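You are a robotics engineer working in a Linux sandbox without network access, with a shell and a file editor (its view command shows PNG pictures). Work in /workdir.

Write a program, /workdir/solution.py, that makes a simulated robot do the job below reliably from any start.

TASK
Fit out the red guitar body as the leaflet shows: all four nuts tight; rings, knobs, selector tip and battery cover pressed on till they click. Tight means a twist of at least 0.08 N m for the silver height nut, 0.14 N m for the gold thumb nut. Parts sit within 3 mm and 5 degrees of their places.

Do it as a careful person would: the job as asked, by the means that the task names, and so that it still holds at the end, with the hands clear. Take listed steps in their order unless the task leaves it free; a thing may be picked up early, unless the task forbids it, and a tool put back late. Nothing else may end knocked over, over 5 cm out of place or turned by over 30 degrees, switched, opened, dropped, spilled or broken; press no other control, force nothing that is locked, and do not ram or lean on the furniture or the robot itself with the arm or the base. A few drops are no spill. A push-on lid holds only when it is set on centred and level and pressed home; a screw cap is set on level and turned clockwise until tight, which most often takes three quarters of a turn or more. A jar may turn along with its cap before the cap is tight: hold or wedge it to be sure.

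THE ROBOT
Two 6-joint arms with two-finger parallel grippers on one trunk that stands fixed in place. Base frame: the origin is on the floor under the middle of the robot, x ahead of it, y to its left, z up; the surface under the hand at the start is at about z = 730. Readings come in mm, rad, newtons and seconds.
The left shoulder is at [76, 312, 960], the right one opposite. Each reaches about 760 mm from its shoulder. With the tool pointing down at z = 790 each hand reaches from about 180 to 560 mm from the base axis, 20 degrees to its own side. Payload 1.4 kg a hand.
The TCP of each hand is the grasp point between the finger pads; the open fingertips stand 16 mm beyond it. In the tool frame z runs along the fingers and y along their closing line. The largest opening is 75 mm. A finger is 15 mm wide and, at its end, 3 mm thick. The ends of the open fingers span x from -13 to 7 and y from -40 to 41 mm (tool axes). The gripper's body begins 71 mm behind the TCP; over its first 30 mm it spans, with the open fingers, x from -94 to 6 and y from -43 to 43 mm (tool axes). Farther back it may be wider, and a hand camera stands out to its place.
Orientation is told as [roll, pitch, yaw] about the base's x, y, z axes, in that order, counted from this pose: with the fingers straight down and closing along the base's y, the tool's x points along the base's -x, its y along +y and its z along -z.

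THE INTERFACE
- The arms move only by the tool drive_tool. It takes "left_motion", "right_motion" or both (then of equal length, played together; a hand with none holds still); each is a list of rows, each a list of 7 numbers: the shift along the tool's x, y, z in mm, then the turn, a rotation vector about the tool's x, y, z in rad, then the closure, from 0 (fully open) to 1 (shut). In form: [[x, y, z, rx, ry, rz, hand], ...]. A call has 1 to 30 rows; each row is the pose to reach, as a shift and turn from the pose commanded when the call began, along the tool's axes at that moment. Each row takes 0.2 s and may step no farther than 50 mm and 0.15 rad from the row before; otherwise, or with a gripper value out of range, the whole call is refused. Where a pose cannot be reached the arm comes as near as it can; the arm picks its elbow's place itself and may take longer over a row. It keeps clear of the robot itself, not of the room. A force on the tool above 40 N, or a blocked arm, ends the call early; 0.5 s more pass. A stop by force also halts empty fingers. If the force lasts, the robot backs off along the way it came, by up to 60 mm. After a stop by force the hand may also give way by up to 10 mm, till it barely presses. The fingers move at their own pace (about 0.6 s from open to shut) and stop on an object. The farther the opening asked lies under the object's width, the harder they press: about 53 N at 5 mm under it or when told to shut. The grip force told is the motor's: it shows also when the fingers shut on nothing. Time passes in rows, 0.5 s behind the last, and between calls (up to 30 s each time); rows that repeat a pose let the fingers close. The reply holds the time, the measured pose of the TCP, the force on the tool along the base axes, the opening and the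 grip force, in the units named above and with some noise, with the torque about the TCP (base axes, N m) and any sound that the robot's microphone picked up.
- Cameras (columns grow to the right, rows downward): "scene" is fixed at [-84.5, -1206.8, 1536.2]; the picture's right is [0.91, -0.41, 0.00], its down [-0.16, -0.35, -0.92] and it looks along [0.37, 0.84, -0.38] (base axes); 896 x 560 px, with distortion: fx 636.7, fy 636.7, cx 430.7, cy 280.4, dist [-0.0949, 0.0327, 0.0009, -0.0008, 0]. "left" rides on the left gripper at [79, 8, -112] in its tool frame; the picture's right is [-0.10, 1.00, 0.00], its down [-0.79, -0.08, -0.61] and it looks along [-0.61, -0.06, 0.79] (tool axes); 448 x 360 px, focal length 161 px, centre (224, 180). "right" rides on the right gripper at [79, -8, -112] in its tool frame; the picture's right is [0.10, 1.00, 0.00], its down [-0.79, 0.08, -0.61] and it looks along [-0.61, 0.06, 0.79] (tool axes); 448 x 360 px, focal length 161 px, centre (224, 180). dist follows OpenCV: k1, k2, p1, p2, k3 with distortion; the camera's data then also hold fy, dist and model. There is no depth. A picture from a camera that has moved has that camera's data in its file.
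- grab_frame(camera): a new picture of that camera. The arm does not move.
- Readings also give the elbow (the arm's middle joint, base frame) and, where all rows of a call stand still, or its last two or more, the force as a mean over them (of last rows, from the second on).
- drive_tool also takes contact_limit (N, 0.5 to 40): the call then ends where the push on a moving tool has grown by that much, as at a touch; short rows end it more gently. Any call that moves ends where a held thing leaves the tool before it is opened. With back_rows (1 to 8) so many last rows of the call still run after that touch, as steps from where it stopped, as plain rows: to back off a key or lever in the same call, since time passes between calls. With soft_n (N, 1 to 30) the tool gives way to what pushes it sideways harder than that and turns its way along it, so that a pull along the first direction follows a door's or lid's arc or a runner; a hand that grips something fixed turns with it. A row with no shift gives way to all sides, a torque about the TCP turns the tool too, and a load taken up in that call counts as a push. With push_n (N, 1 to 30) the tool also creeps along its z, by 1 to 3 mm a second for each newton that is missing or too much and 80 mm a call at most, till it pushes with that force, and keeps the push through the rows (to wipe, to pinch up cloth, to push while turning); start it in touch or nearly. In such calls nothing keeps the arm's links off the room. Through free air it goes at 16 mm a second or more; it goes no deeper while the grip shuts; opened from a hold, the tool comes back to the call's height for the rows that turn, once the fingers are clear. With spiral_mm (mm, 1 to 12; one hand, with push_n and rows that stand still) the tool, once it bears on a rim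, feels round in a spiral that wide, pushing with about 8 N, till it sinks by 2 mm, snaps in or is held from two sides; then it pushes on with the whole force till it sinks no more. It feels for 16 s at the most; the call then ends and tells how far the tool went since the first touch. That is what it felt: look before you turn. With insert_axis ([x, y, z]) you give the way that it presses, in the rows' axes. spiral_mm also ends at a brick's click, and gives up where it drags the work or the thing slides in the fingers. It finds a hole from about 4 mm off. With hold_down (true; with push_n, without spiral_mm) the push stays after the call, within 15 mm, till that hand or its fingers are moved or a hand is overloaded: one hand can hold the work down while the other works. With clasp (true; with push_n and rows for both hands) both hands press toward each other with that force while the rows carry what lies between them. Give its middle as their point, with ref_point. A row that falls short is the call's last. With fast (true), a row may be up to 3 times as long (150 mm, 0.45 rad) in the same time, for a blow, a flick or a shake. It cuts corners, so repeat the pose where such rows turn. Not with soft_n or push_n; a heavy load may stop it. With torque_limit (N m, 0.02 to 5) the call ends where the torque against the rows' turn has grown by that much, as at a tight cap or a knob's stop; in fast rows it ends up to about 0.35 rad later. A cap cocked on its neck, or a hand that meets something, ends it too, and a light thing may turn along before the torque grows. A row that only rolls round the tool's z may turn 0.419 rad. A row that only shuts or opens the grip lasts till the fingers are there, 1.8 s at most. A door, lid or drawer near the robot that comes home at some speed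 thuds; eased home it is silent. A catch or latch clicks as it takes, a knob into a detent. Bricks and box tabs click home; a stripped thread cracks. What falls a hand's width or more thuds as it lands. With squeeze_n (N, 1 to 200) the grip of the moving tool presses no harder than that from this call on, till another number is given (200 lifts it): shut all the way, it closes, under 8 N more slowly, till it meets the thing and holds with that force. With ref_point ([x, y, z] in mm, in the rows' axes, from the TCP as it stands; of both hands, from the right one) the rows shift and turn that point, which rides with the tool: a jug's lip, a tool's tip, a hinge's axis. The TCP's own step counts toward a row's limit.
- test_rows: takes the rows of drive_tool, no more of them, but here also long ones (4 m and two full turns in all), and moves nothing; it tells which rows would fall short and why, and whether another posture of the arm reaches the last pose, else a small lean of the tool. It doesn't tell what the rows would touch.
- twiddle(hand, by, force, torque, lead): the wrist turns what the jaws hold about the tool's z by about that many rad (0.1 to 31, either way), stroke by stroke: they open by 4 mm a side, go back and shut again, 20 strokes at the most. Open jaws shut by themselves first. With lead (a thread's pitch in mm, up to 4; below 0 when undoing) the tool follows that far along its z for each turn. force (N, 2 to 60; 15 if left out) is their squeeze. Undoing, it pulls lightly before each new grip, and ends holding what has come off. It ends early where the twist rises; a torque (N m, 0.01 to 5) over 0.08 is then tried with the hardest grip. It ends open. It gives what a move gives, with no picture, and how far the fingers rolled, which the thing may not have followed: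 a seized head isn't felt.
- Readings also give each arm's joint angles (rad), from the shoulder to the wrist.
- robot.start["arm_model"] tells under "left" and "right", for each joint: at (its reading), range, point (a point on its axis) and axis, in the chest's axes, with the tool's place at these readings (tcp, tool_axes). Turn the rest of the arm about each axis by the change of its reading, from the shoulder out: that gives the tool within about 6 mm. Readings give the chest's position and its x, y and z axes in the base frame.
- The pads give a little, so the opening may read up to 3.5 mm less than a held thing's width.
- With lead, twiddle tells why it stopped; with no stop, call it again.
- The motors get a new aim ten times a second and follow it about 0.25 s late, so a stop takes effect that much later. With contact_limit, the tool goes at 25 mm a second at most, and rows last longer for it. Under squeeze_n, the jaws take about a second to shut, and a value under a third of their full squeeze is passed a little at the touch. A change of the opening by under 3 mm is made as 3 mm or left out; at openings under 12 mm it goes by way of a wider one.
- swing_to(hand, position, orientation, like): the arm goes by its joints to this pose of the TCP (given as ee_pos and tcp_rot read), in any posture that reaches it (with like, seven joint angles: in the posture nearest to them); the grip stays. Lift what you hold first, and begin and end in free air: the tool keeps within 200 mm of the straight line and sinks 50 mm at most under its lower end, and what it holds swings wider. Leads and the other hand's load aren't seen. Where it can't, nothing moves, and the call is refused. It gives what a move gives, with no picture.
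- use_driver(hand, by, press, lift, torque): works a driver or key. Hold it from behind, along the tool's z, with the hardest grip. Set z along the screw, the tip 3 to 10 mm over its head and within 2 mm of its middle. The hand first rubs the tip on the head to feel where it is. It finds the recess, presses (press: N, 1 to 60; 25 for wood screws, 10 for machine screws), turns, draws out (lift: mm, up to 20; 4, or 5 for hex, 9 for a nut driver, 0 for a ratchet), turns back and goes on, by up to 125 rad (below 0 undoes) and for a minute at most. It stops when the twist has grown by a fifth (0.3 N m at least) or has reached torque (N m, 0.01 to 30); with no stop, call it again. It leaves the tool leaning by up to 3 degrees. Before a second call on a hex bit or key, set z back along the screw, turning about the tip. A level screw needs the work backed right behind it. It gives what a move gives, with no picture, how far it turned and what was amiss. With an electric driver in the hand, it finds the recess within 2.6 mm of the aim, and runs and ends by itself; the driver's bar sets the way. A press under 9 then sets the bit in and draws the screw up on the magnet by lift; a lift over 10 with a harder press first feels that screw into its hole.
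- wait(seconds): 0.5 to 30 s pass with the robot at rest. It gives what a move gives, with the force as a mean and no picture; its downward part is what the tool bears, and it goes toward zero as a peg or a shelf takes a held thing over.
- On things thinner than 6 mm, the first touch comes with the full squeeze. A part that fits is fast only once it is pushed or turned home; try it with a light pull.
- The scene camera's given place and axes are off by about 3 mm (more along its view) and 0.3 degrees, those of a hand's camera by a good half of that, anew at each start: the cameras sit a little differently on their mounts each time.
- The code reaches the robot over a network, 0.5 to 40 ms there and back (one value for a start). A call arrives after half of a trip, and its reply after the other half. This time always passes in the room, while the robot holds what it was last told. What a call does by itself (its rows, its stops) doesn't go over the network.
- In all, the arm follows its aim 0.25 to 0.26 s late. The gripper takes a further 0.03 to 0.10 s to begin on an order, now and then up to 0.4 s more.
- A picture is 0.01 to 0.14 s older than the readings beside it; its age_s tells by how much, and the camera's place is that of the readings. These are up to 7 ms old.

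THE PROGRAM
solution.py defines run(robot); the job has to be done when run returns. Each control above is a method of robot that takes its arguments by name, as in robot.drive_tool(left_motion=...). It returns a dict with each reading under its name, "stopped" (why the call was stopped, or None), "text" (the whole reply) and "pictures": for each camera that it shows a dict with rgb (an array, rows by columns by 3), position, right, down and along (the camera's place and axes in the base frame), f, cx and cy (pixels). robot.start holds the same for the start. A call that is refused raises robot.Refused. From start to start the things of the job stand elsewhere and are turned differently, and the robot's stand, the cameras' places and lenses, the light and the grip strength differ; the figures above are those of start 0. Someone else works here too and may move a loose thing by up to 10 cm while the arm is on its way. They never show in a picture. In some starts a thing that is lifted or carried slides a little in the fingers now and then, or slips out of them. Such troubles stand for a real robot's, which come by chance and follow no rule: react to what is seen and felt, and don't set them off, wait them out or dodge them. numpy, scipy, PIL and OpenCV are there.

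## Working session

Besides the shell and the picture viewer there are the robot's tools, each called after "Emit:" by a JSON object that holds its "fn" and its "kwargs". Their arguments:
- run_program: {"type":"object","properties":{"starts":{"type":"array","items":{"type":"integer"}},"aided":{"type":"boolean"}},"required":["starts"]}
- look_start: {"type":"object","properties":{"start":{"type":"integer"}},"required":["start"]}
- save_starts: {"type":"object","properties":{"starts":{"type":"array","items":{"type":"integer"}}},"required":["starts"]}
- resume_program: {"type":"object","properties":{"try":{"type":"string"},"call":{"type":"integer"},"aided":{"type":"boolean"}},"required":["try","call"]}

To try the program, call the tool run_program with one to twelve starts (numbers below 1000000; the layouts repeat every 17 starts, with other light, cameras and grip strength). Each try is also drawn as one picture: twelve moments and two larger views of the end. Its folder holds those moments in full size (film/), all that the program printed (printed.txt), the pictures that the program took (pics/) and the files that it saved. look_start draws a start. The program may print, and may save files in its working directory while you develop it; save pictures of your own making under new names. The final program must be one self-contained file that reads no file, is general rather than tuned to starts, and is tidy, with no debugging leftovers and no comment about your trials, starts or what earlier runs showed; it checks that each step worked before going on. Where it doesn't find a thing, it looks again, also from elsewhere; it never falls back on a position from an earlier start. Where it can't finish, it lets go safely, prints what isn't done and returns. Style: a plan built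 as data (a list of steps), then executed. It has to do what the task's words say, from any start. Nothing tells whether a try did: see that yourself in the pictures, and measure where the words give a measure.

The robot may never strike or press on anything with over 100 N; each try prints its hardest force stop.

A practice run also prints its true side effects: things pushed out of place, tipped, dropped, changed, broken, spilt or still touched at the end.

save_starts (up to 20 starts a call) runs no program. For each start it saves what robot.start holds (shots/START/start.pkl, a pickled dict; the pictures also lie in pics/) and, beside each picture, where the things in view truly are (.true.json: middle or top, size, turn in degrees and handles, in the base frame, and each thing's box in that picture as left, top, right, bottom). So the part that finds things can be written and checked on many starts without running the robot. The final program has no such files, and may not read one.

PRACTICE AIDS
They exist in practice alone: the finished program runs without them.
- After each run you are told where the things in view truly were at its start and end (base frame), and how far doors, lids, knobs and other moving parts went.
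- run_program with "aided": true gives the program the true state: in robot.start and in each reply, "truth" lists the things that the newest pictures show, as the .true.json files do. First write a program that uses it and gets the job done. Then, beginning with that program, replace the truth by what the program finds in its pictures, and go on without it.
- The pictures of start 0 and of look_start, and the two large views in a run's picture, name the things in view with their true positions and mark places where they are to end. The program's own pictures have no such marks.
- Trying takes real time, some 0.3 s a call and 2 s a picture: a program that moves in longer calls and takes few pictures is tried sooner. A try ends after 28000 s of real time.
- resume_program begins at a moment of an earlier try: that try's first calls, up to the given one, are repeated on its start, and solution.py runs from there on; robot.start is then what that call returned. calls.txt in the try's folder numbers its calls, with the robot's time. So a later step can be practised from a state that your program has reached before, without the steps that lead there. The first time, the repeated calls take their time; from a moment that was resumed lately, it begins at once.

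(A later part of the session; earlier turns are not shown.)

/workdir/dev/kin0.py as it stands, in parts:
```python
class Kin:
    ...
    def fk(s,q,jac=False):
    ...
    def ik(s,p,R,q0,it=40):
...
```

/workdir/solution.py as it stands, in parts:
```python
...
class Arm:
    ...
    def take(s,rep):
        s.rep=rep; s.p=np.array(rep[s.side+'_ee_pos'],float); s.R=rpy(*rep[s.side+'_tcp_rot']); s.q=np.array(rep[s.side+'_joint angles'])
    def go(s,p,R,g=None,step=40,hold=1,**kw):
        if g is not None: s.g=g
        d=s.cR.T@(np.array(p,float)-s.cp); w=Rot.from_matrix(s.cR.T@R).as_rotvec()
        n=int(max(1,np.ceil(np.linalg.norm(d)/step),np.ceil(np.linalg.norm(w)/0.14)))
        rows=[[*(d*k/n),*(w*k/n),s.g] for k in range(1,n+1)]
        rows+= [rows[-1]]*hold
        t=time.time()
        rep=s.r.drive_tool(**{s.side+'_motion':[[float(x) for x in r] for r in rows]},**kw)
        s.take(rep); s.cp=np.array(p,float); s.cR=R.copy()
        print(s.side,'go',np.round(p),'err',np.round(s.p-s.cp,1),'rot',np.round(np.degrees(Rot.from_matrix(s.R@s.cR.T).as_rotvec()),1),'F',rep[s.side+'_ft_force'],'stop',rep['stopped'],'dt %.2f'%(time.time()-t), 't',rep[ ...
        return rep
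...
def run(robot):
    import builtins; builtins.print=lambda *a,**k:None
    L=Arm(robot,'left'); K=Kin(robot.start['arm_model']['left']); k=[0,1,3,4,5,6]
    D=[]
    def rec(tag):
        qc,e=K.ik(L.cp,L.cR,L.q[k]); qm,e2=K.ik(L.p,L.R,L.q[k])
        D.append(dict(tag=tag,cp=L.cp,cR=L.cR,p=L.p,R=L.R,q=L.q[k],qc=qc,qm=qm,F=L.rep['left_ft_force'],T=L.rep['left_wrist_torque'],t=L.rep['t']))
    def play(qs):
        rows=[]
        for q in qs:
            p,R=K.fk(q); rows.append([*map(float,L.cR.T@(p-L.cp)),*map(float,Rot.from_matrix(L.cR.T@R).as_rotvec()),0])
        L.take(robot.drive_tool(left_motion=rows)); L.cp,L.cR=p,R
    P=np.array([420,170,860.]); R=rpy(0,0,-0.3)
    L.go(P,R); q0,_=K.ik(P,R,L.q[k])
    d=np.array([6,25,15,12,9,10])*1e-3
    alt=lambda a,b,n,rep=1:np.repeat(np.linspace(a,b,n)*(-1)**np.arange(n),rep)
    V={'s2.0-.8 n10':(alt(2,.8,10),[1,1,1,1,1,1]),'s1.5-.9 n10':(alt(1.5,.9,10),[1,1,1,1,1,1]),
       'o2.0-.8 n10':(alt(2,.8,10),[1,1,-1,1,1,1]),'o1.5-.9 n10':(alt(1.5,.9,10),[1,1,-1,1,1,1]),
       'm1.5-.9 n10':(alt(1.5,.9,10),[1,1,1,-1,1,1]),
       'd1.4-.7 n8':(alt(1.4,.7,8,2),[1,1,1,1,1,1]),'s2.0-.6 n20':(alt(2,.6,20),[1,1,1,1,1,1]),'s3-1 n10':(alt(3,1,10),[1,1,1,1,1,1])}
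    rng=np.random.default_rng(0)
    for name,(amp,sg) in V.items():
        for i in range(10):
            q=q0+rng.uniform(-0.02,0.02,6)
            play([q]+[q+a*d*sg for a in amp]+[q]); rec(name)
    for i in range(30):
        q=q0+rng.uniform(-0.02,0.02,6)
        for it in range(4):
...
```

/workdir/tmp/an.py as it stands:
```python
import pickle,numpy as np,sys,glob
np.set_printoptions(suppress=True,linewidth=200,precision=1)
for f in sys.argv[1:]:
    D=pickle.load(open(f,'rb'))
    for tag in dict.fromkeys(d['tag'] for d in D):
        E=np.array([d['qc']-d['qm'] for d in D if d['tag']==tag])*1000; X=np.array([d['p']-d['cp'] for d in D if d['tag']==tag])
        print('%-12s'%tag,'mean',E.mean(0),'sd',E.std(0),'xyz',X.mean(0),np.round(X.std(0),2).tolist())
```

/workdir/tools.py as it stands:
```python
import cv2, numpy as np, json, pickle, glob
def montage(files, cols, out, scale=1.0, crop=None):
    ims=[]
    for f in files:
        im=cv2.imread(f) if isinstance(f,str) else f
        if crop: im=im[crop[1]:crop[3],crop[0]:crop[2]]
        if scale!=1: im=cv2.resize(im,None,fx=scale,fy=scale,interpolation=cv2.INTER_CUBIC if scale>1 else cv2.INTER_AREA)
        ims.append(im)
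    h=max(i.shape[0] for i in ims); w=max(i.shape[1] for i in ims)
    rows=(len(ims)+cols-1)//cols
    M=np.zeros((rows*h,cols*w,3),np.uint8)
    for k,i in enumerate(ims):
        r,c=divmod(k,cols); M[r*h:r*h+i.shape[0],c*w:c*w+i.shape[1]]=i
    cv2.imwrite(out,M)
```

Emit:
{"fn": "run_program", "kwargs": {"starts": [9]}}

```text
start 9: the program crashed; ended at 2 s after 2 calls; force stops 0; side effects: none; picture: runs/005_start9/film.png
truly, at the start (base frame, mm): black guitar pickup middle [436.0, 425.0, 755.0], turned -90.0 degrees; silver guitar pickup middle [439.0, 356.0, 755.0], turned -123.0 degrees; silver guitar bridge middle [505.0, 451.0, 747.0], turned -16.0 degrees; gold tailpiece middle [295.0, 455.0, 748.0], turned 21.0 degrees; silver control plate middle [615.0, -261.0, 754.0], turned 120.0 degrees; pickup selector middle [579.0, -341.0, 763.0], turned 171.0 degrees; blue preamp battery middle [455.0, -304.0, 750.0], turned 83.0 degrees; cream pickup ring middle [604.0, 371.0, 747.0], turned -128.0 degrees; silver height nut middle [282.0, 169.0, 746.0], turned -36.0 degrees; gold thumb nut middle [263.0, 77.0, 740.0], turned -82.0 degrees; silver height nut middle [435.0, 273.0, 746.0], turned -15.0 degrees; gold thumb nut middle [623.0, 240.0, 736.0], turned 94.0 degrees; black control knob middle [337.0, -161.0, 750.0], turned 9.0 degrees; black control knob middle [492.0, -206.0, 750.0], turned 88.0 degrees; orange selector tip middle [455.0, -225.0, 748.0], turned 124.0 degrees; black battery cover middle [405.0, -380.0, 748.0], turned 8.0 degrees
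truly, at the end (base frame, mm): black guitar pickup middle [436.0, 425.0, 755.0], turned -90.0 degrees; silver guitar pickup middle [439.0, 356.0, 755.0], turned -123.0 degrees; silver guitar bridge middle [505.0, 451.0, 747.0], turned -16.0 degrees; gold tailpiece middle [295.0, 455.0, 748.0], turned 21.0 degrees; silver control plate middle [615.0, -261.0, 754.0], turned 120.0 degrees; pickup selector middle [579.0, -341.0, 763.0], turned 171.0 degrees; blue preamp battery middle [455.0, -304.0, 750.0], turned 83.0 degrees; cream pickup ring middle [604.0, 371.0, 747.0], turned -128.0 degrees; silver height nut middle [282.0, 169.0, 746.0], turned -36.0 degrees; gold thumb nut middle [263.0, 77.0, 740.0], turned -82.0 degrees; silver height nut middle [435.0, 273.0, 746.0], turned -15.0 degrees; black control knob middle [337.0, -161.0, 750.0], turned 9.0 degrees; black control knob middle [492.0, -206.0, 750.0], turned 88.0 degrees; orange selector tip middle [455.0, -225.0, 748.0], turned 124.0 degrees; black battery cover middle [405.0, -380.0, 748.0], turned 8.0 degrees; red travel guitar body middle [467.0, 42.0, 773.0], turned -90.0 degrees
```

```bash
cd /workdir; python3 tmp/an.py runs/005_start9/d.pkl
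```

```text
Traceback (most recent call last):
  File "/workdir/tmp/an.py", line 4, in <module>
    D=pickle.load(open(f,'rb'))
                  ~~~~^^^^^^^^
FileNotFoundError: [Errno 2] No such file or directory: 'runs/005_start9/d.pkl'
```

```bash
cd /workdir; python3 - <<'E'
s=open('solution.py').read()
s=s.replace("    import builtins; builtins.print=lambda *a,**k:None\n","")
s=s.replace("        print(s.side,'go'","        0 and print(s.side,'go'")
s=s.replace("L.take(robot.drive_tool(left_motion=rows))","big=np.linalg.norm(np.diff(np.array([[0]*7]+rows)[:,:3],axis=0),axis=1).max()>49 or np.linalg.norm(np.diff(np.array([[0]*7]+rows)[:,3:6],axis=0),axis=1).max()>.148\n        L.take(robot.drive_tool(left_motion=rows,fast=bool(big)))")
s=s.replace("'s3-1 n10':(alt(3,1,10),[1,1,1,1,1,1])","'o3-1 n10':(alt(3,1,10),[1,1,-1,1,1,1])").replace("'s2.0-.6 n20':(alt(2,.6,20),[1,1,1,1,1,1])","'o2.0-.6 n20':(alt(2,.6,20),[1,1,-1,1,1,1])")
open('solution.py','w').write(s)
E
```

```text
(no output)
```

Emit:
{"fn": "run_program", "kwargs": {"starts": [9]}}

```text
start 9: the program ran to its end; ended at 379 s after 201 calls; force stops 0; side effects: none; picture: runs/006_start9/film.png
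truly, at the start (base frame, mm): black guitar pickup middle [436.0, 425.0, 755.0], turned -90.0 degrees; silver guitar pickup middle [439.0, 356.0, 755.0], turned -123.0 degrees; silver guitar bridge middle [505.0, 451.0, 747.0], turned -16.0 degrees; gold tailpiece middle [295.0, 455.0, 748.0], turned 21.0 degrees; silver control plate middle [615.0, -261.0, 754.0], turned 120.0 degrees; pickup selector middle [579.0, -341.0, 763.0], turned 171.0 degrees; blue preamp battery middle [455.0, -304.0, 750.0], turned 83.0 degrees; cream pickup ring middle [604.0, 371.0, 747.0], turned -128.0 degrees; silver height nut middle [282.0, 169.0, 746.0], turned -36.0 degrees; gold thumb nut middle [263.0, 77.0, 740.0], turned -82.0 degrees; silver height nut middle [435.0, 273.0, 746.0], turned -15.0 degrees; gold thumb nut middle [623.0, 240.0, 736.0], turned 94.0 degrees; black control knob middle [337.0, -161.0, 750.0], turned 9.0 degrees; black control knob middle [492.0, -206.0, 750.0], turned 88.0 degrees; orange selector tip middle [455.0, -225.0, 748.0], turned 124.0 degrees; black battery cover middle [405.0, -380.0, 748.0], turned 8.0 degrees
truly, at the end (base frame, mm): black guitar pickup middle [436.0, 425.0, 755.0], turned -90.0 degrees; silver guitar pickup middle [439.0, 356.0, 755.0], turned -123.0 degrees; silver guitar bridge middle [505.0, 451.0, 747.0], turned -16.0 degrees; gold tailpiece middle [295.0, 455.0, 748.0], turned 21.0 degrees; silver control plate middle [615.0, -261.0, 754.0], turned 120.0 degrees; pickup selector middle [579.0, -341.0, 763.0], turned 171.0 degrees; blue preamp battery middle [455.0, -304.0, 750.0], turned 83.0 degrees; cream pickup ring middle [604.0, 371.0, 747.0], turned -128.0 degrees; silver height nut middle [282.0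, 169.0, 746.0], turned -36.0 degrees; gold thumb nut middle [263.0, 77.0, 740.0], turned -82.0 degrees; silver height nut middle [435.0, 273.0, 746.0], turned -15.0 degrees; black control knob middle [337.0, -161.0, 750.0], turned 9.0 degrees; black control knob middle [492.0, -206.0, 750.0], turned 88.0 degrees; orange selector tip middle [455.0, -225.0, 748.0], turned 124.0 degrees; black battery cover middle [405.0, -380.0, 748.0], turned 8.0 degrees; red travel guitar body middle [467.0, 42.0, 773.0], turned -90.0 degrees
```

```bash
cd /workdir; python3 tmp/an.py runs/006_start9/d.pkl
```

```text
s2.0-.8 n10  mean [-1.1 -5.  -6.1  0.  -2.5 -1.2] sd [2.5 3.1 3.5 2.6 2.5 1.9] xyz [-2.2  0.8 -3. ] [1.15, 0.98, 1.13]
s1.5-.9 n10  mean [-1.1 -3.2 -2.5  0.  -1.3 -1.5] sd [2.8 4.8 2.9 1.7 4.1 3.5] xyz [-1.1  0.1 -1.7] [1.1, 0.95, 1.57]
o2.0-.8 n10  mean [-2.2 -8.7 -1.8  0.3 -2.2 -1.3] sd [1.6 4.3 1.9 2.6 2.9 2.1] xyz [-1.5 -0.  -3.5] [0.8, 0.28, 1.73]
o1.5-.9 n10  mean [-2.6 -4.8 -2.4  0.5 -3.7 -0.8] sd [1.9 7.4 3.7 1.9 3.5 2.7] xyz [-1.2 -0.  -2.3] [0.82, 0.94, 2.42]
m1.5-.9 n10  mean [-0.9 -5.4 -3.3  0.3 -2.  -1.4] sd [2.5 6.9 2.1 2.4 3.7 2.7] xyz [-1.5  0.5 -2.6] [0.88, 1.13, 2.21]
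d1.4-.7 n8   mean [-0.9 -1.8 -2.1 -0.2 -1.9 -0.5] sd [1.2 2.6 2.2 1.9 1.3 0.9] xyz [-0.8  0.3 -1.1] [0.49, 0.44, 0.8]
o2.0-.6 n20  mean [-1.6 -6.9 -1.5 -0.2 -2.1 -0.8] sd [2.  3.4 2.3 2.2 2.7 0.9] xyz [-1.2  0.1 -2.8] [0.66, 0.58, 1.32]
o3-1 n10     mean [-0.4 -3.6 -4.6  0.2 -2.8 -0.5] sd [1.  1.3 1.9 1.4 1.6 1. ] xyz [-1.6  0.8 -2.2] [0.51, 0.36, 0.57]
ff0          mean [-0.  -0.2 -4.1  1.5 -0.9  0.7] sd [2.  4.6 4.6 5.  2.4 2.2] xyz [-0.8  0.5 -0.9] [1.65, 0.91, 1.69]
ff1          mean [ 0.4 -1.5 -2.2  0.4  0.  -0.1] sd [2.2 3.4 4.8 3.7 1.5 1.8] xyz [-0.6  0.4 -1. ] [1.31, 0.86, 0.83]
ff2          mean [ 0.1 -0.8 -3.1  0.6 -0.5  0.3] sd [2.2 2.2 4.7 3.8 1.4 2. ] xyz [-0.8  0.4 -0.9] [1.17, 0.98, 1.14]
ff3          mean [ 0.7 -0.5 -1.9  0.7  0.2  0.2] sd [2.3 1.9 3.8 3.5 1.5 1.9] xyz [-0.3  0.4 -0.6] [1.26, 0.83, 0.83]
```

```bash
cd /workdir
cat > dev/base1.py <<'E'
import numpy as np, time, pickle, cv2
from scipy.spatial.transform import Rotation as Rot
R0=np.diag([-1.,1,-1]); JK=[0,1,3,4,5,6]
def rpy(r,p,y): return Rot.from_euler('xyz',[r,p,y]).as_matrix()@R0
def rv(R): return cv2.Rodrigues(np.ascontiguousarray(R,float))[0].ravel()
def rm(v): return cv2.Rodrigues(np.array(v,float))[0]
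LOG=[]
BAND=np.array([6,25,-15,12,9,10])*1e-3
E
cat dev/kin0.py >> dev/base1.py; cat >> dev/base1.py <<'E'
class Arm:
    def __init__(s,robot,side):
        s.r=robot; s.side=side; s.K=Kin(robot.start['arm_model'][side]); s.take(robot.start); s.cp=s.p.copy(); s.cR=s.R.copy(); s.g=0.; s.cq=s.q.copy()
        s.sh=s.K.pt[0]
    def take(s,rep):
        s.rep=rep; s.p=np.array(rep[s.side+'_ee_pos'],float); s.R=rpy(*rep[s.side+'_tcp_rot']); s.q0=np.array(rep[s.side+'_joint angles'])[JK]
        s.q,_=s.K.ik(s.p,s.R,s.q0)
    def solve(s,p,R):
        az=np.arctan2(p[1]-s.sh[1],p[0]-s.sh[0])*s.K.ax[0][2]
        for q0 in ([az,.5,1.4,1.2,1.57,0],[az,.9,1.0,0.6,1.57,0]):
            q,e=s.K.ik(np.array(p,float),R,q0)
            if e<.05 and (np.minimum(q-s.K.lim[:,0],s.K.lim[:,1]-q)>.05).all() and q[2]>.45: return q
    def play(s,qs,**kw):
        for i in range(0,len(qs),30):
            rows=[]
            for q in qs[i:i+30]:
                p,R=s.K.fk(q); rows.append([*map(float,s.cR.T@(p-s.cp)),*map(float,rv(s.cR.T@R)),s.g])
            d=np.diff(np.array([[0]*7]+rows),axis=0)
            big=np.linalg.norm(d[:,:3],axis=1).max()>49 or np.linalg.norm(d[:,3:6],axis=1).max()>.148
            s.take(s.r.drive_tool(**{s.side+'_motion':rows},**({'fast':True} if big else {}),**kw)); s.cp,s.cR,s.cq=p,R,q
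        return s.rep
    def path(s,q,q0=None):
        q0=s.cq if q0 is None else q0
        P=[s.K.fk(q0+(q-q0)*t) for t in np.linspace(0,1,5)]
        n=max(max(np.linalg.norm(a[0]-b[0])/42,np.linalg.norm(rv(a[1].T@b[1]))/.125) for a,b in zip(P,P[1:]))*4
        n=int(np.ceil(max(n,1)))
        return [q0+(q-q0)*k/n for k in range(1,n+1)]
    def go(s,p,R,hold=3):
        q=s.solve(p,R)
        if q is None: return False
        s.play(s.path(q)+[q]*hold); return True
    def pose(s,p,tilt,turn,side=0):
        az=np.arctan2(p[1]-s.sh[1],p[0]-s.sh[0])
        return rm([0,0,az])@rm([side,0,0])@rm([0,-tilt,0])@rm([0,0,turn])@R0
    def snap(s,name,cam=None):
        rep=s.r.grab_frame(camera=cam or s.side)
        pic=dict(rep['pictures'][cam or s.side])
        LOG.append(dict(name=name,side=s.side,cam=cam or s.side,pic=pic,p=s.p,R=s.R,q=s.q,cq=s.cq,truth=rep.get('truth'),width=s.rep[s.side+'_width'],F=s.rep[s.side+'_ft_force'],t=s.rep['t']))
        return rep
def save(robot): pickle.dump(dict(log=LOG,model=robot.start['arm_model'],truth=robot.start.get('truth')),open('log.pkl','wb'))
E
cat dev/base1.py > solution.py; cat >> solution.py <<'E'
def run(robot):
    A={s:Arm(robot,s) for s in ('left','right')}
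    home={s:A[s].q.copy() for s in A}
    rng=np.random.default_rng(1)
    T={}
    def note(rep):
        for t in rep['truth']: T[(t['name'],tuple(t['centre']))]=t
    note(robot.start)
    for s,sg in (('left',1),('right',-1)):
        a=A[s]; a.play(a.path(a.solve([300,sg*560,950],a.pose([300,sg*560],0,0))))
    note(A['left'].snap('scene','scene'))
    for s,sg in (('left',1),('right',-1)):
        a=A[s]; park=a.cq.copy()
        for y in (500,380,260,140,20):
            for x,tilt in ((330,0),(480,.1),(620,.5)):
                p=[x,sg*y,900]
                for dt in (0,.2,.4):
                    if a.go(p,a.pose(p,tilt+dt,0)): note(a.snap('survey')); break
        n=0
        while n<30:
            p=[rng.uniform(400,580),sg*rng.uniform(-60,160),rng.uniform(860,930)]
            if a.go(p,a.pose(p,rng.uniform(-.1,.7),rng.uniform(-1.8,1.8),rng.uniform(-.3,.3))): note(a.snap('guitar')); n+=1
        for (name,c),t in list(T.items()):
            if c[1]*sg<-20 or 'body' in name or 'board' in name: continue
            for tilt0,turn,back in ((0,0,-30),(0.6,0,-60),(.1,1.5,-30),(.1,-1.5,-30)):
                for dt in (0,.2,.4,.6):
                    R=a.pose(c,tilt0+dt,turn); h=-R[:,0]*[1,1,0]; h/=np.linalg.norm(h)
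                    p=np.array([c[0],c[1],825.])-h*back
                    if a.go(p,R): a.snap('part '+name); LOG[-1]['c']=c; break
        a.play(a.path(park))
    save(robot)
E
```

```text
(no output)
```

Emit:
{"fn": "run_program", "kwargs": {"starts": [9,4,16], "aided": true}}

```text
start 9: the program ran to its end; ended at 550 s after 320 calls; force stops 0; side effects: none; picture: runs/007_start9/film.png
truly, at the start (base frame, mm): black guitar pickup middle [436.0, 425.0, 755.0], turned -90.0 degrees; silver guitar pickup middle [439.0, 356.0, 755.0], turned -123.0 degrees; silver guitar bridge middle [505.0, 451.0, 747.0], turned -16.0 degrees; gold tailpiece middle [295.0, 455.0, 748.0], turned 21.0 degrees; silver control plate middle [615.0, -261.0, 754.0], turned 120.0 degrees; pickup selector middle [579.0, -341.0, 763.0], turned 171.0 degrees; blue preamp battery middle [455.0, -304.0, 750.0], turned 83.0 degrees; cream pickup ring middle [604.0, 371.0, 747.0], turned -128.0 degrees; silver height nut middle [282.0, 169.0, 746.0], turned -36.0 degrees; gold thumb nut middle [263.0, 77.0, 740.0], turned -82.0 degrees; silver height nut middle [435.0, 273.0, 746.0], turned -15.0 degrees; gold thumb nut middle [623.0, 240.0, 736.0], turned 94.0 degrees; black control knob middle [337.0, -161.0, 750.0], turned 9.0 degrees; black control knob middle [492.0, -206.0, 750.0], turned 88.0 degrees; orange selector tip middle [455.0, -225.0, 748.0], turned 124.0 degrees; black battery cover middle [405.0, -380.0, 748.0], turned 8.0 degrees
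truly, at the end (base frame, mm): black guitar pickup middle [436.0, 425.0, 755.0], turned -90.0 degrees; silver guitar pickup middle [439.0, 356.0, 755.0], turned -123.0 degrees; silver guitar bridge middle [505.0, 451.0, 747.0], turned -16.0 degrees; gold tailpiece middle [295.0, 455.0, 748.0], turned 21.0 degrees; silver control plate middle [615.0, -261.0, 754.0], turned 120.0 degrees; pickup selector middle [579.0, -341.0, 763.0], turned 171.0 degrees; blue preamp battery middle [455.0, -304.0, 750.0], turned 83.0 degrees; cream pickup ring middle [629.0, 476.0, 742.0], turned -103.0 degrees; cream pickup ring middle [604.0, 371.0, 747.0], turned -128.0 degrees; silver height nut middle [282.0, 169.0, 746.0], turned -36.0 degrees; gold thumb nut middle [263.0, 77.0, 740.0], turned -82.0 degrees; silver height nut middle [435.0, 273.0, 746.0], turned -15.0 degrees; gold thumb nut middle [623.0, 240.0, 736.0], turned 94.0 degrees; black control knob middle [337.0, -161.0, 750.0], turned 9.0 degrees; black control knob middle [492.0, -206.0, 750.0], turned 88.0 degrees; orange selector tip middle [455.0, -225.0, 748.0], turned 124.0 degrees

start 4: the program ran to its end; ended at 507 s after 298 calls; force stops 0; side effects: none; picture: runs/007_start4/film.png
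truly, at the start (base frame, mm): black guitar pickup middle [531.0, 351.0, 755.0], turned -18.0 degrees; silver guitar pickup middle [536.0, 245.0, 755.0], turned -90.0 degrees; silver guitar bridge middle [724.0, 11.0, 735.0], turned -3.0 degrees; gold tailpiece middle [536.0, 172.0, 748.0], turned -90.0 degrees; silver control plate middle [518.0, -421.0, 758.0], turned 91.0 degrees; pickup selector middle [494.0, -277.0, 763.0], turned 73.0 degrees; blue preamp battery middle [363.0, -38.0, 738.0], turned -81.0 degrees; cream pickup ring middle [630.0, 362.0, 746.0], turned 49.0 degrees; cream pickup ring middle [653.0, 174.0, 746.0], turned -115.0 degrees; silver height nut middle [362.0, 246.0, 734.0], turned 109.0 degrees; gold thumb nut middle [388.0, 72.0, 748.0], turned -131.0 degrees; silver height nut middle [410.0, 248.0, 746.0], turned -166.0 degrees; gold thumb nut middle [403.0, 330.0, 748.0], turned 64.0 degrees; black control knob middle [737.0, -301.0, 740.0], turned -79.0 degrees; black control knob middle [549.0, -260.0, 750.0], turned -167.0 degrees; orange selector tip middle [421.0, -251.0, 748.0], turned 177.0 degrees
truly, at the end (base frame, mm): black guitar pickup middle [531.0, 351.0, 755.0], turned -18.0 degrees; silver guitar pickup middle [536.0, 245.0, 755.0], turned -90.0 degrees; silver guitar bridge middle [724.0, 11.0, 735.0], turned -3.0 degrees; gold tailpiece middle [536.0, 172.0, 748.0], turned -90.0 degrees; silver control plate middle [518.0, -421.0, 758.0], turned 91.0 degrees; pickup selector middle [494.0, -277.0, 763.0], turned 73.0 degrees; blue preamp battery middle [363.0, -38.0, 738.0], turned -81.0 degrees; cream pickup ring middle [630.0, 362.0, 746.0], turned 49.0 degrees; cream pickup ring middle [653.0, 174.0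, 746.0], turned -115.0 degrees; silver height nut middle [362.0, 246.0, 734.0], turned 109.0 degrees; gold thumb nut middle [388.0, 72.0, 748.0], turned -131.0 degrees; silver height nut middle [410.0, 248.0, 746.0], turned -166.0 degrees; gold thumb nut middle [403.0, 330.0, 748.0], turned 64.0 degrees; black control knob middle [737.0, -301.0, 740.0], turned -79.0 degrees; black control knob middle [549.0, -260.0, 750.0], turned -167.0 degrees; orange selector tip middle [421.0, -251.0, 748.0], turned 177.0 degrees

start 16: the program ran to its end; ended at 535 s after 314 calls; force stops 0; side effects: none; picture: runs/007_start16/film.png
truly, at the start (base frame, mm): black guitar pickup middle [414.0, 262.0, 755.0], turned -58.0 degrees; silver guitar pickup middle [436.0, 195.0, 755.0], turned -90.0 degrees; silver guitar bridge middle [549.0, 120.0, 747.0], turned -90.0 degrees; gold tailpiece middle [436.0, 122.0, 748.0], turned -90.0 degrees; silver control plate middle [506.0, -478.0, 758.0], turned -61.0 degrees; pickup selector middle [411.0, -570.0, 746.0], turned -59.0 degrees; blue preamp battery middle [525.0, -355.0, 750.0], turned 22.0 degrees; cream pickup ring middle [605.0, 330.0, 742.0], turned 78.0 degrees; cream pickup ring middle [598.0, 200.0, 746.0], turned -24.0 degrees; silver height nut middle [280.0, 334.0, 734.0], turned 75.0 degrees; gold thumb nut middle [346.0, 218.0, 748.0], turned -21.0 degrees; silver height nut middle [286.0, 115.0, 746.0], turned -169.0 degrees; gold thumb nut middle [284.0, -79.0, 748.0], turned 118.0 degrees; black control knob middle [425.0, -315.0, 750.0], turned -141.0 degrees; black control knob middle [269.0, -418.0, 738.0], turned 18.0 degrees; orange selector tip middle [469.0, -547.0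, 736.0], turned -68.0 degrees
truly, at the end (base frame, mm): black guitar pickup middle [414.0, 262.0, 755.0], turned -58.0 degrees; silver guitar pickup middle [436.0, 195.0, 755.0], turned -90.0 degrees; silver guitar bridge middle [549.0, 120.0, 747.0], turned -90.0 degrees; gold tailpiece middle [436.0, 122.0, 748.0], turned -90.0 degrees; silver control plate middle [506.0, -478.0, 758.0], turned -61.0 degrees; pickup selector middle [411.0, -570.0, 746.0], turned -59.0 degrees; blue preamp battery middle [525.0, -355.0, 750.0], turned 22.0 degrees; cream pickup ring middle [605.0, 330.0, 742.0], turned 78.0 degrees; cream pickup ring middle [598.0, 200.0, 746.0], turned -24.0 degrees; silver height nut middle [280.0, 334.0, 734.0], turned 75.0 degrees; gold thumb nut middle [346.0, 218.0, 748.0], turned -21.0 degrees; silver height nut middle [286.0, 115.0, 746.0], turned -169.0 degrees; gold thumb nut middle [284.0, -79.0, 748.0], turned 118.0 degrees; black control knob middle [425.0, -315.0, 750.0], turned -141.0 degrees; black control knob middle [269.0, -418.0, 738.0], turned 18.0 degrees; orange selector tip middle [469.0, -547.0, 736.0], turned -68.0 degrees
```

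```bash
cd /workdir
cat >> tools.py <<'E'
def proj(pic,X):
    X=np.atleast_2d(X)-pic['position']; z=X@pic['along']
    return np.stack([pic['cx']+pic['f']*(X@pic['right'])/z,pic['cy']+pic['f']*(X@pic['down'])/z],-1)
def crop(rgb,uv,r,scale,flip=True):
    M=np.array([[scale,0,(r-uv[0])*scale],[0,scale,(r-uv[1])*scale]],float)
    o=cv2.warpAffine(np.ascontiguousarray(rgb[...,::-1]),M,(int(2*r*scale),)*2,flags=cv2.INTER_CUBIC)
    return o[::-1,::-1].copy() if flip else o
E
python3 -c "
from tools import *
D=pickle.load(open('runs/007_start9/log.pkl','rb'))
for e in D['log']:
  for t in e['truth']:
    if 'body' in t['name'] or 'board' in t['name']: print(t)
" | sort | uniq -c; python3 -c "
from tools import *
D=pickle.load(open('runs/007_start9/log.pkl','rb'))
ims=[]
for e in D['log']:
    if e['name'].startswith('part'):
        big=any(w in e['name'] for w in ['pickup ring','guitar','tail','plate','cover'])
        r=70 if big else 35
        im=crop(e['pic']['rgb'],proj(e['pic'],e['c'])[0],r,120/r); cv2.drawMarker(im,(120,120),(0,255,0),0,6); ims.append(im)
print(len(ims))
montage(ims[:40],8,'tmp/a.png'); montage(ims[40:],8,'tmp/b.png')
"
```

```text
67
```

View /workdir/tmp/a.png

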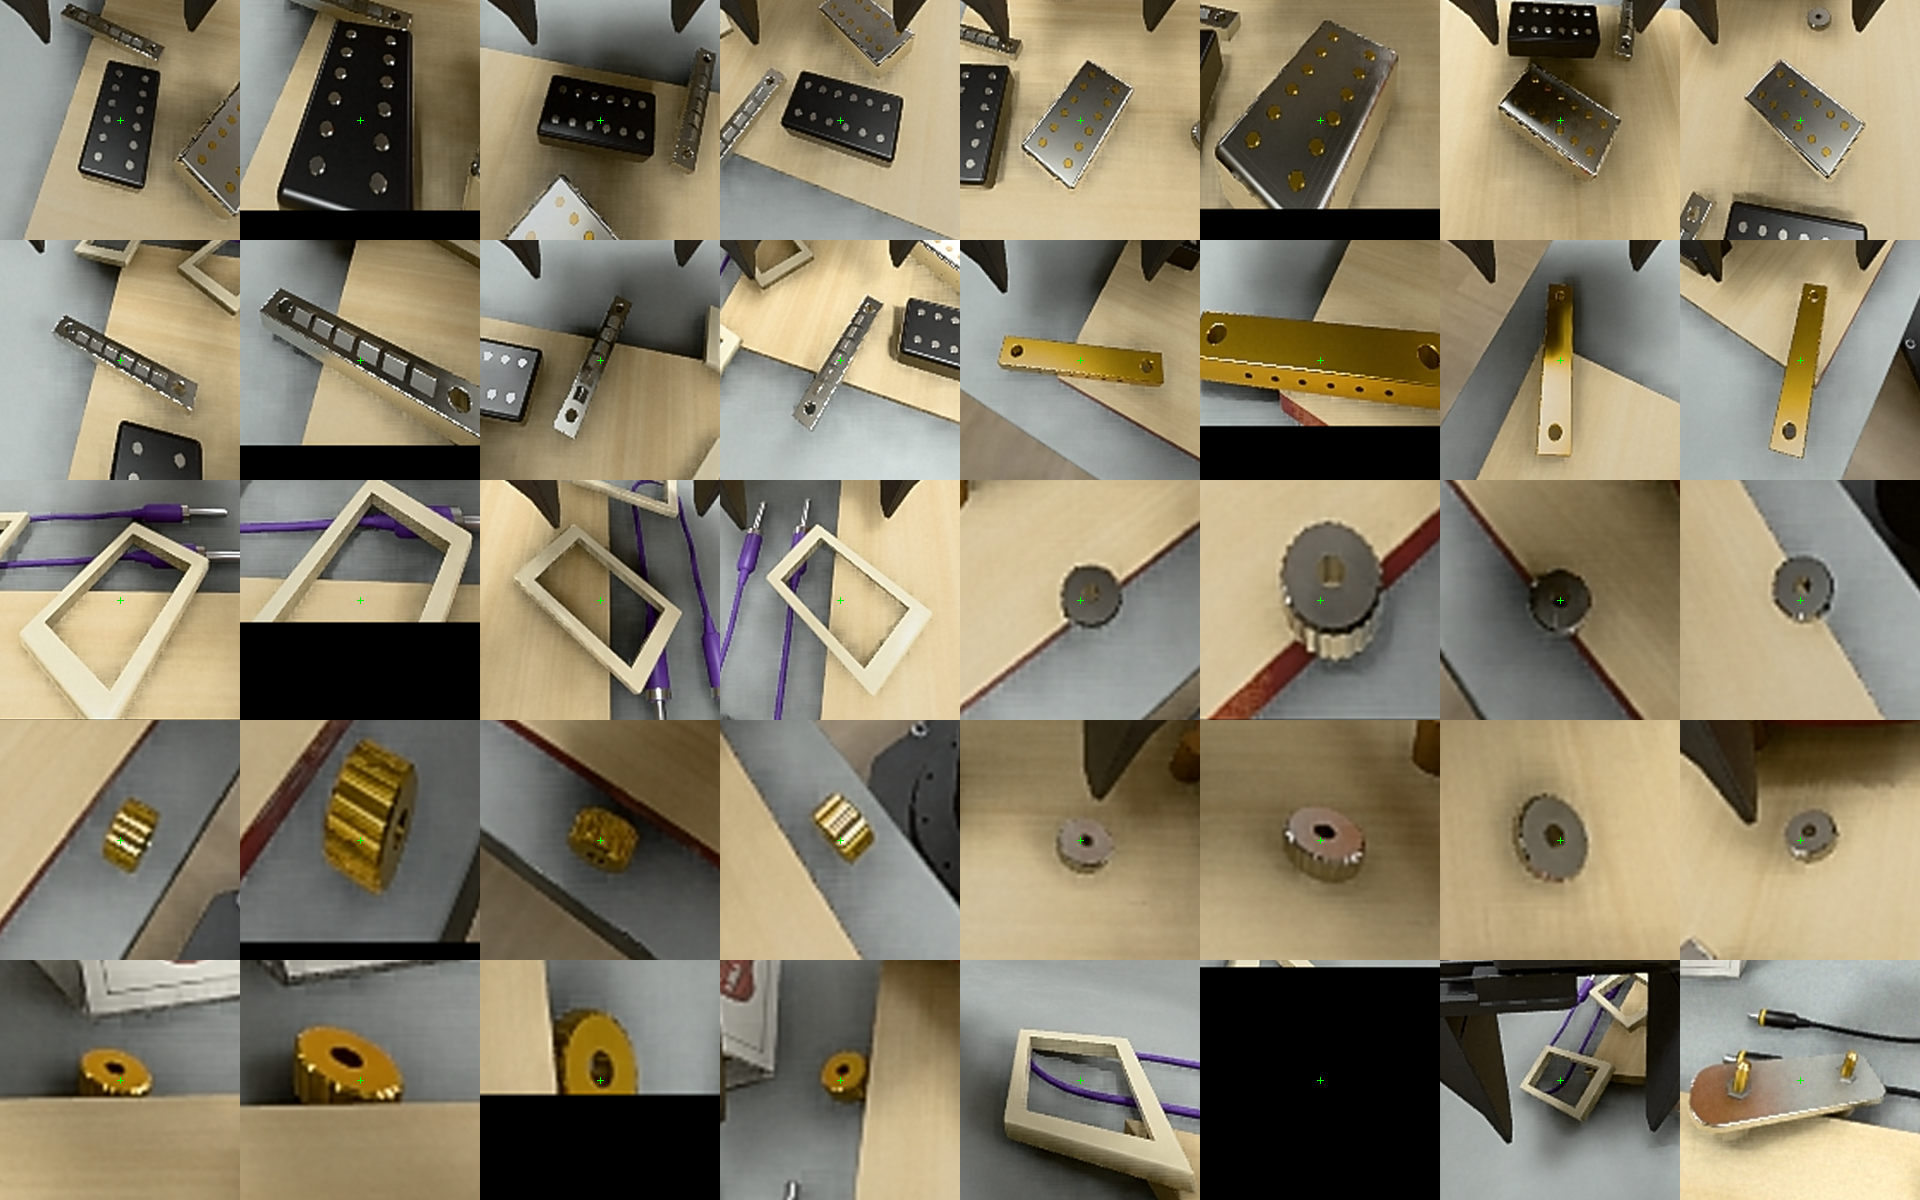

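View /workdir/tmp/b.png

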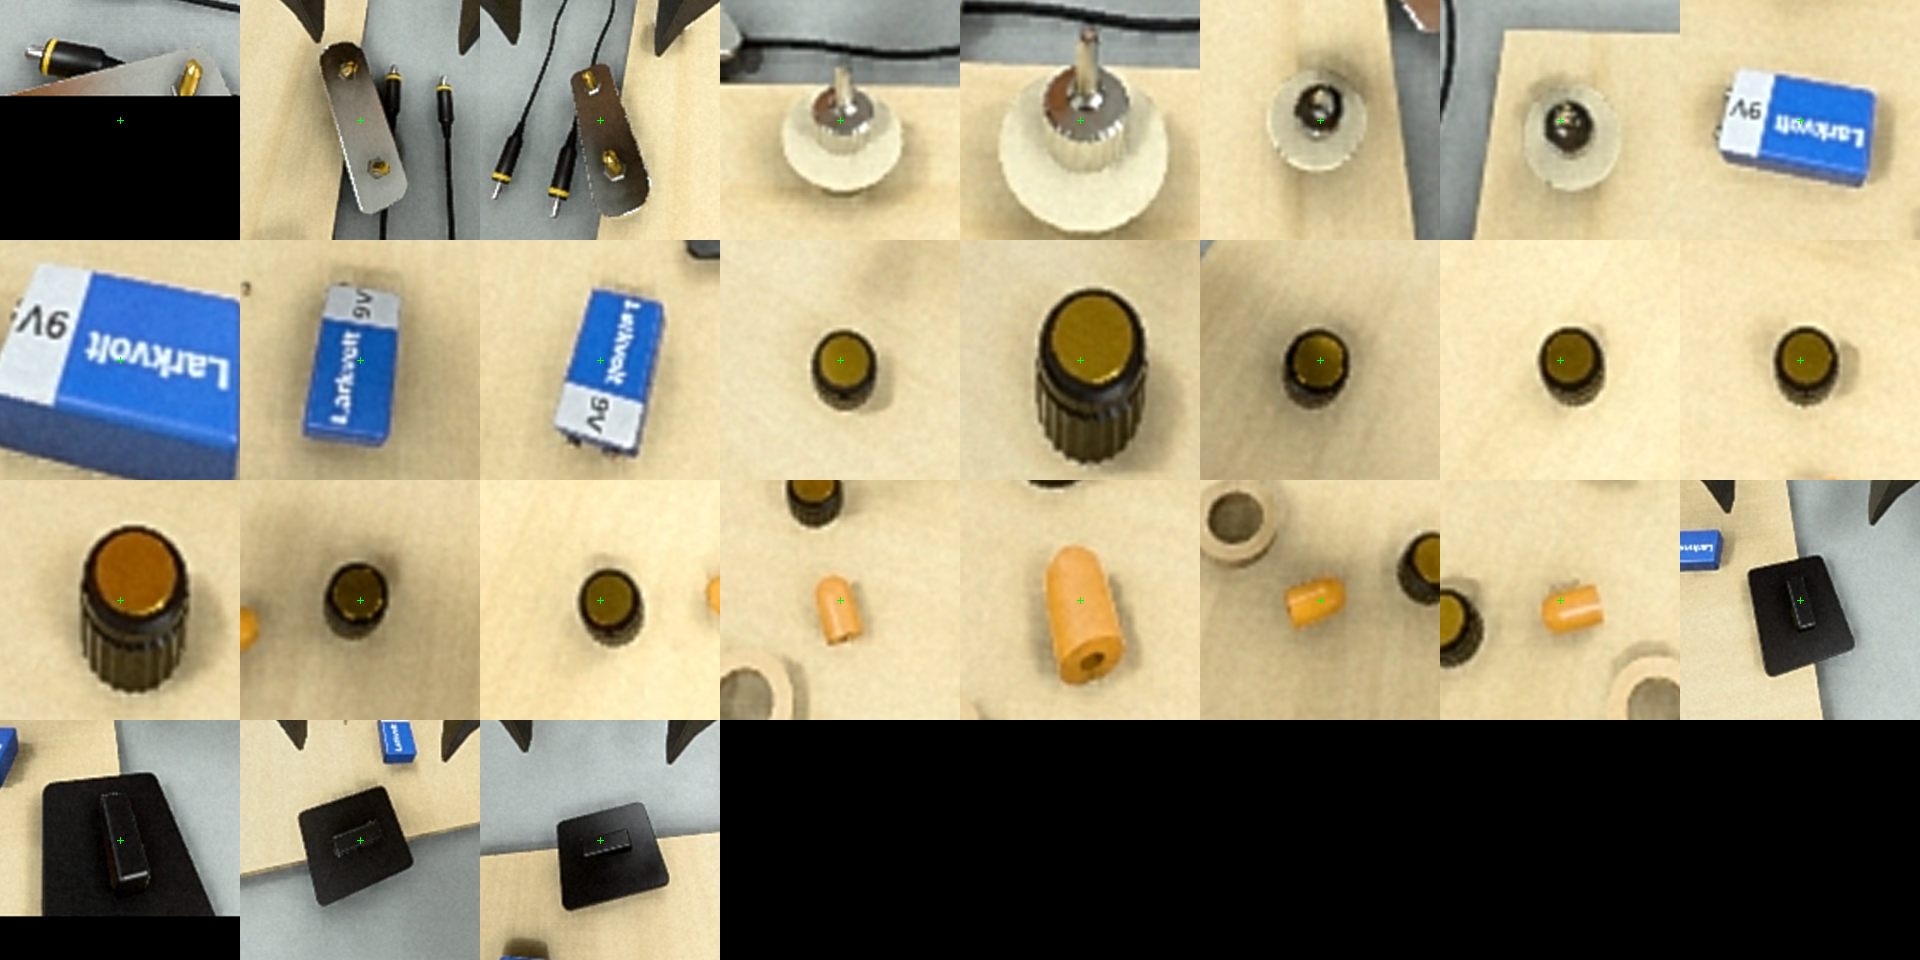

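```bash
cd /workdir; cat >> tools.py <<'E'
def rect(pic,O,ex,ey,x0,x1,y0,y1,s,interp=cv2.INTER_CUBIC):
    "picture on the plane O+x*ex+y*ey; x right, y up"
    xs=np.arange(x0,x1,1/s); ys=np.arange(y1,y0,-1/s)
    X,Y=np.meshgrid(xs,ys); P=np.array(O)+X[...,None]*np.array(ex)+Y[...,None]*np.array(ey)
    uv=proj(pic,P.reshape(-1,3)).reshape(*X.shape,2).astype(np.float32)-0.5
    return cv2.remap(np.ascontiguousarray(pic['rgb'][...,::-1]),uv[...,0],uv[...,1],interp)
def grid(im,x0,x1,y0,y1,s,step=20):
    for x in range(int(np.ceil(x0/step))*step,x1,step):
        u=int((x-x0)*s); cv2.line(im,(u,0),(u,8),(255,255,0),1); cv2.putText(im,str(x),(u-10,20),0,.35,(255,255,0),1)
        for y in range(int(np.ceil(y0/step))*step,y1,step): cv2.circle(im,(u,int((y1-y)*s)),1,(255,255,0),-1)
    for y in range(int(np.ceil(y0/step))*step,y1,step):
        v=int((y1-y)*s); cv2.putText(im,str(y),(2,v+4),0,.35,(255,255,0),1)
    return im
E
python3 -c "
from tools import *
for s in (4,16):
  D=pickle.load(open('runs/007_start%d/log.pkl'%s,'rb'))
  for e in D['log']:
   for t in e['truth']:
    if 'body' in t['name'] or 'board' in t['name']: print(s,t)
" | sort | uniq -c; python3 -c "
from tools import *
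D=pickle.load(open('runs/007_start9/log.pkl','rb'))
ims=[]
for i,e in enumerate(D['log']):
    if e['name']=='guitar':
        im=rect(e['pic'],[467,42,784],[0,-1,0],[1,0,0],-200,200,-160,160,.6); cv2.putText(im,str(i),(5,15),0,.5,(0,255,0)); cv2.drawMarker(im,(120,96),(0,255,0),0,8);ims.append(im)
montage(ims[:20]+ims[30:50],8,'tmp/a.png')
"
```

```text
(no output)
```

View /workdir/tmp/a.png

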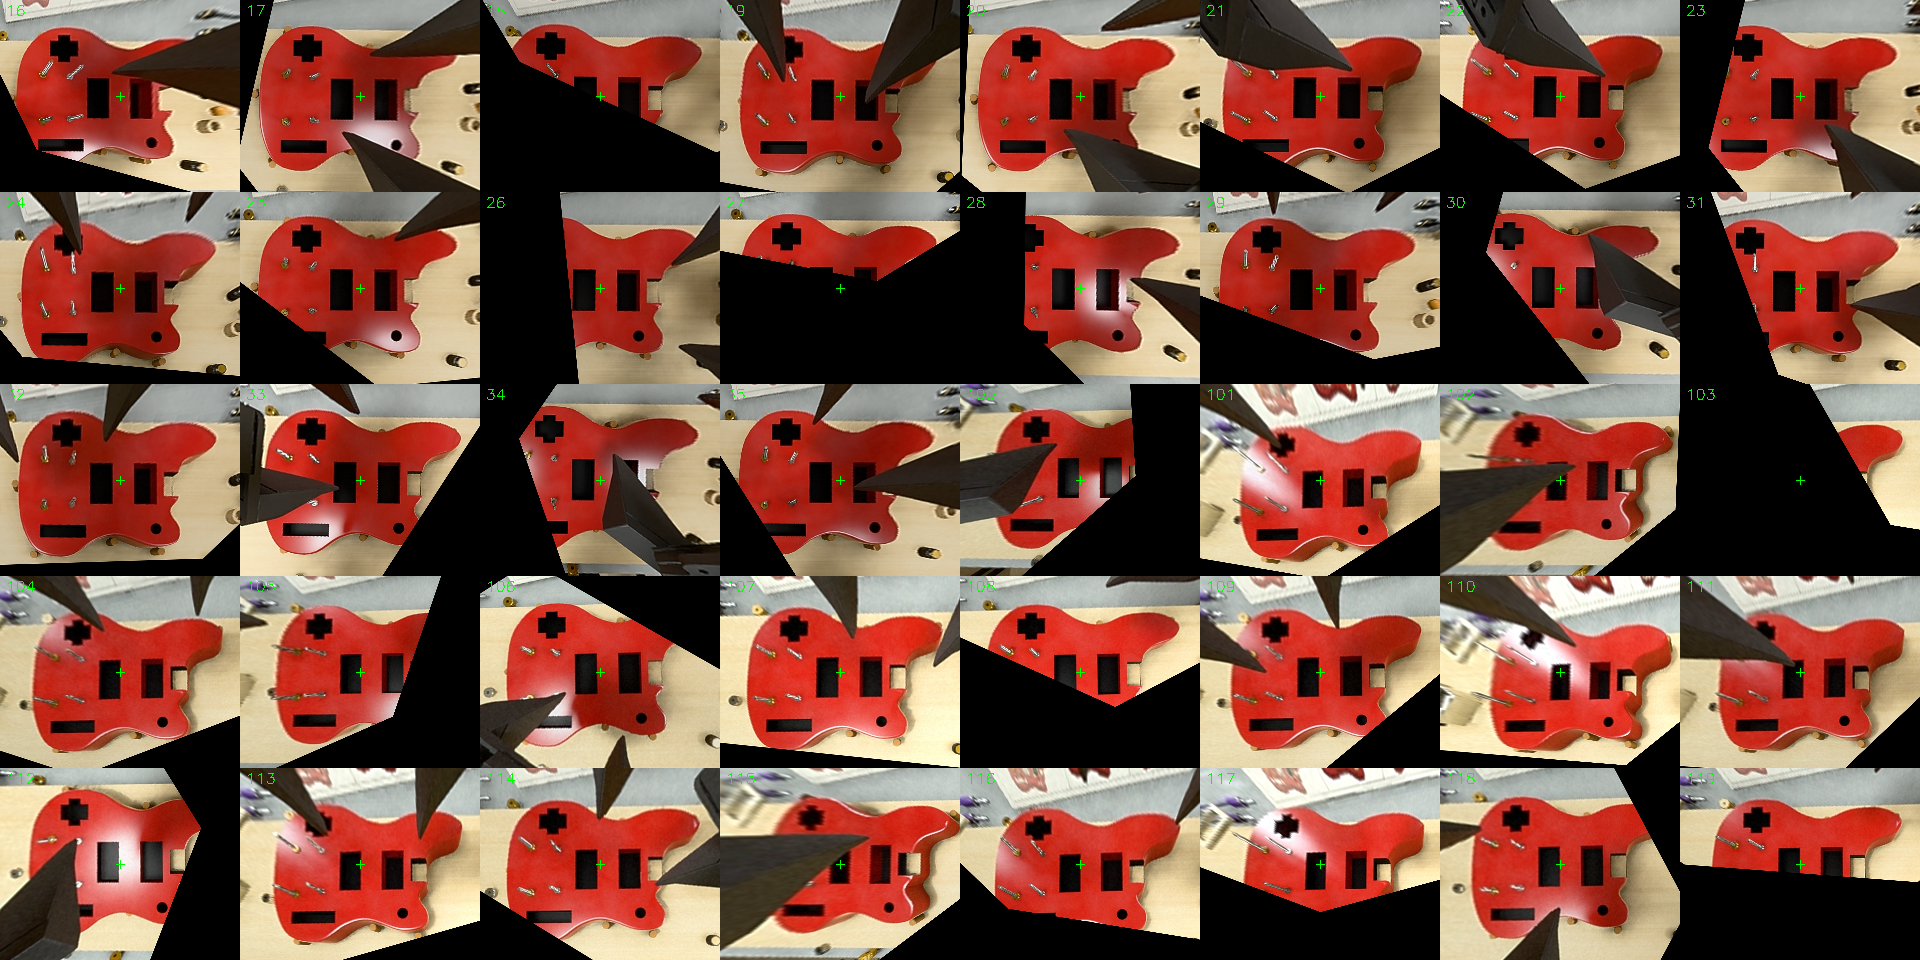

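```bash
cd /workdir; python3 -c "
from tools import *
D=pickle.load(open('runs/007_start9/log.pkl','rb'))
e=D['log'][20]
im=rect(e['pic'],[467,42,778],[0,-1,0],[1,0,0],-200,200,-150,150,4); grid(im,-200,200,-150,150,4)
cv2.imwrite('tmp/a.png',im); print(e['pic']['position'])
"
```

```text
[379.7 206.4 997.4]
```

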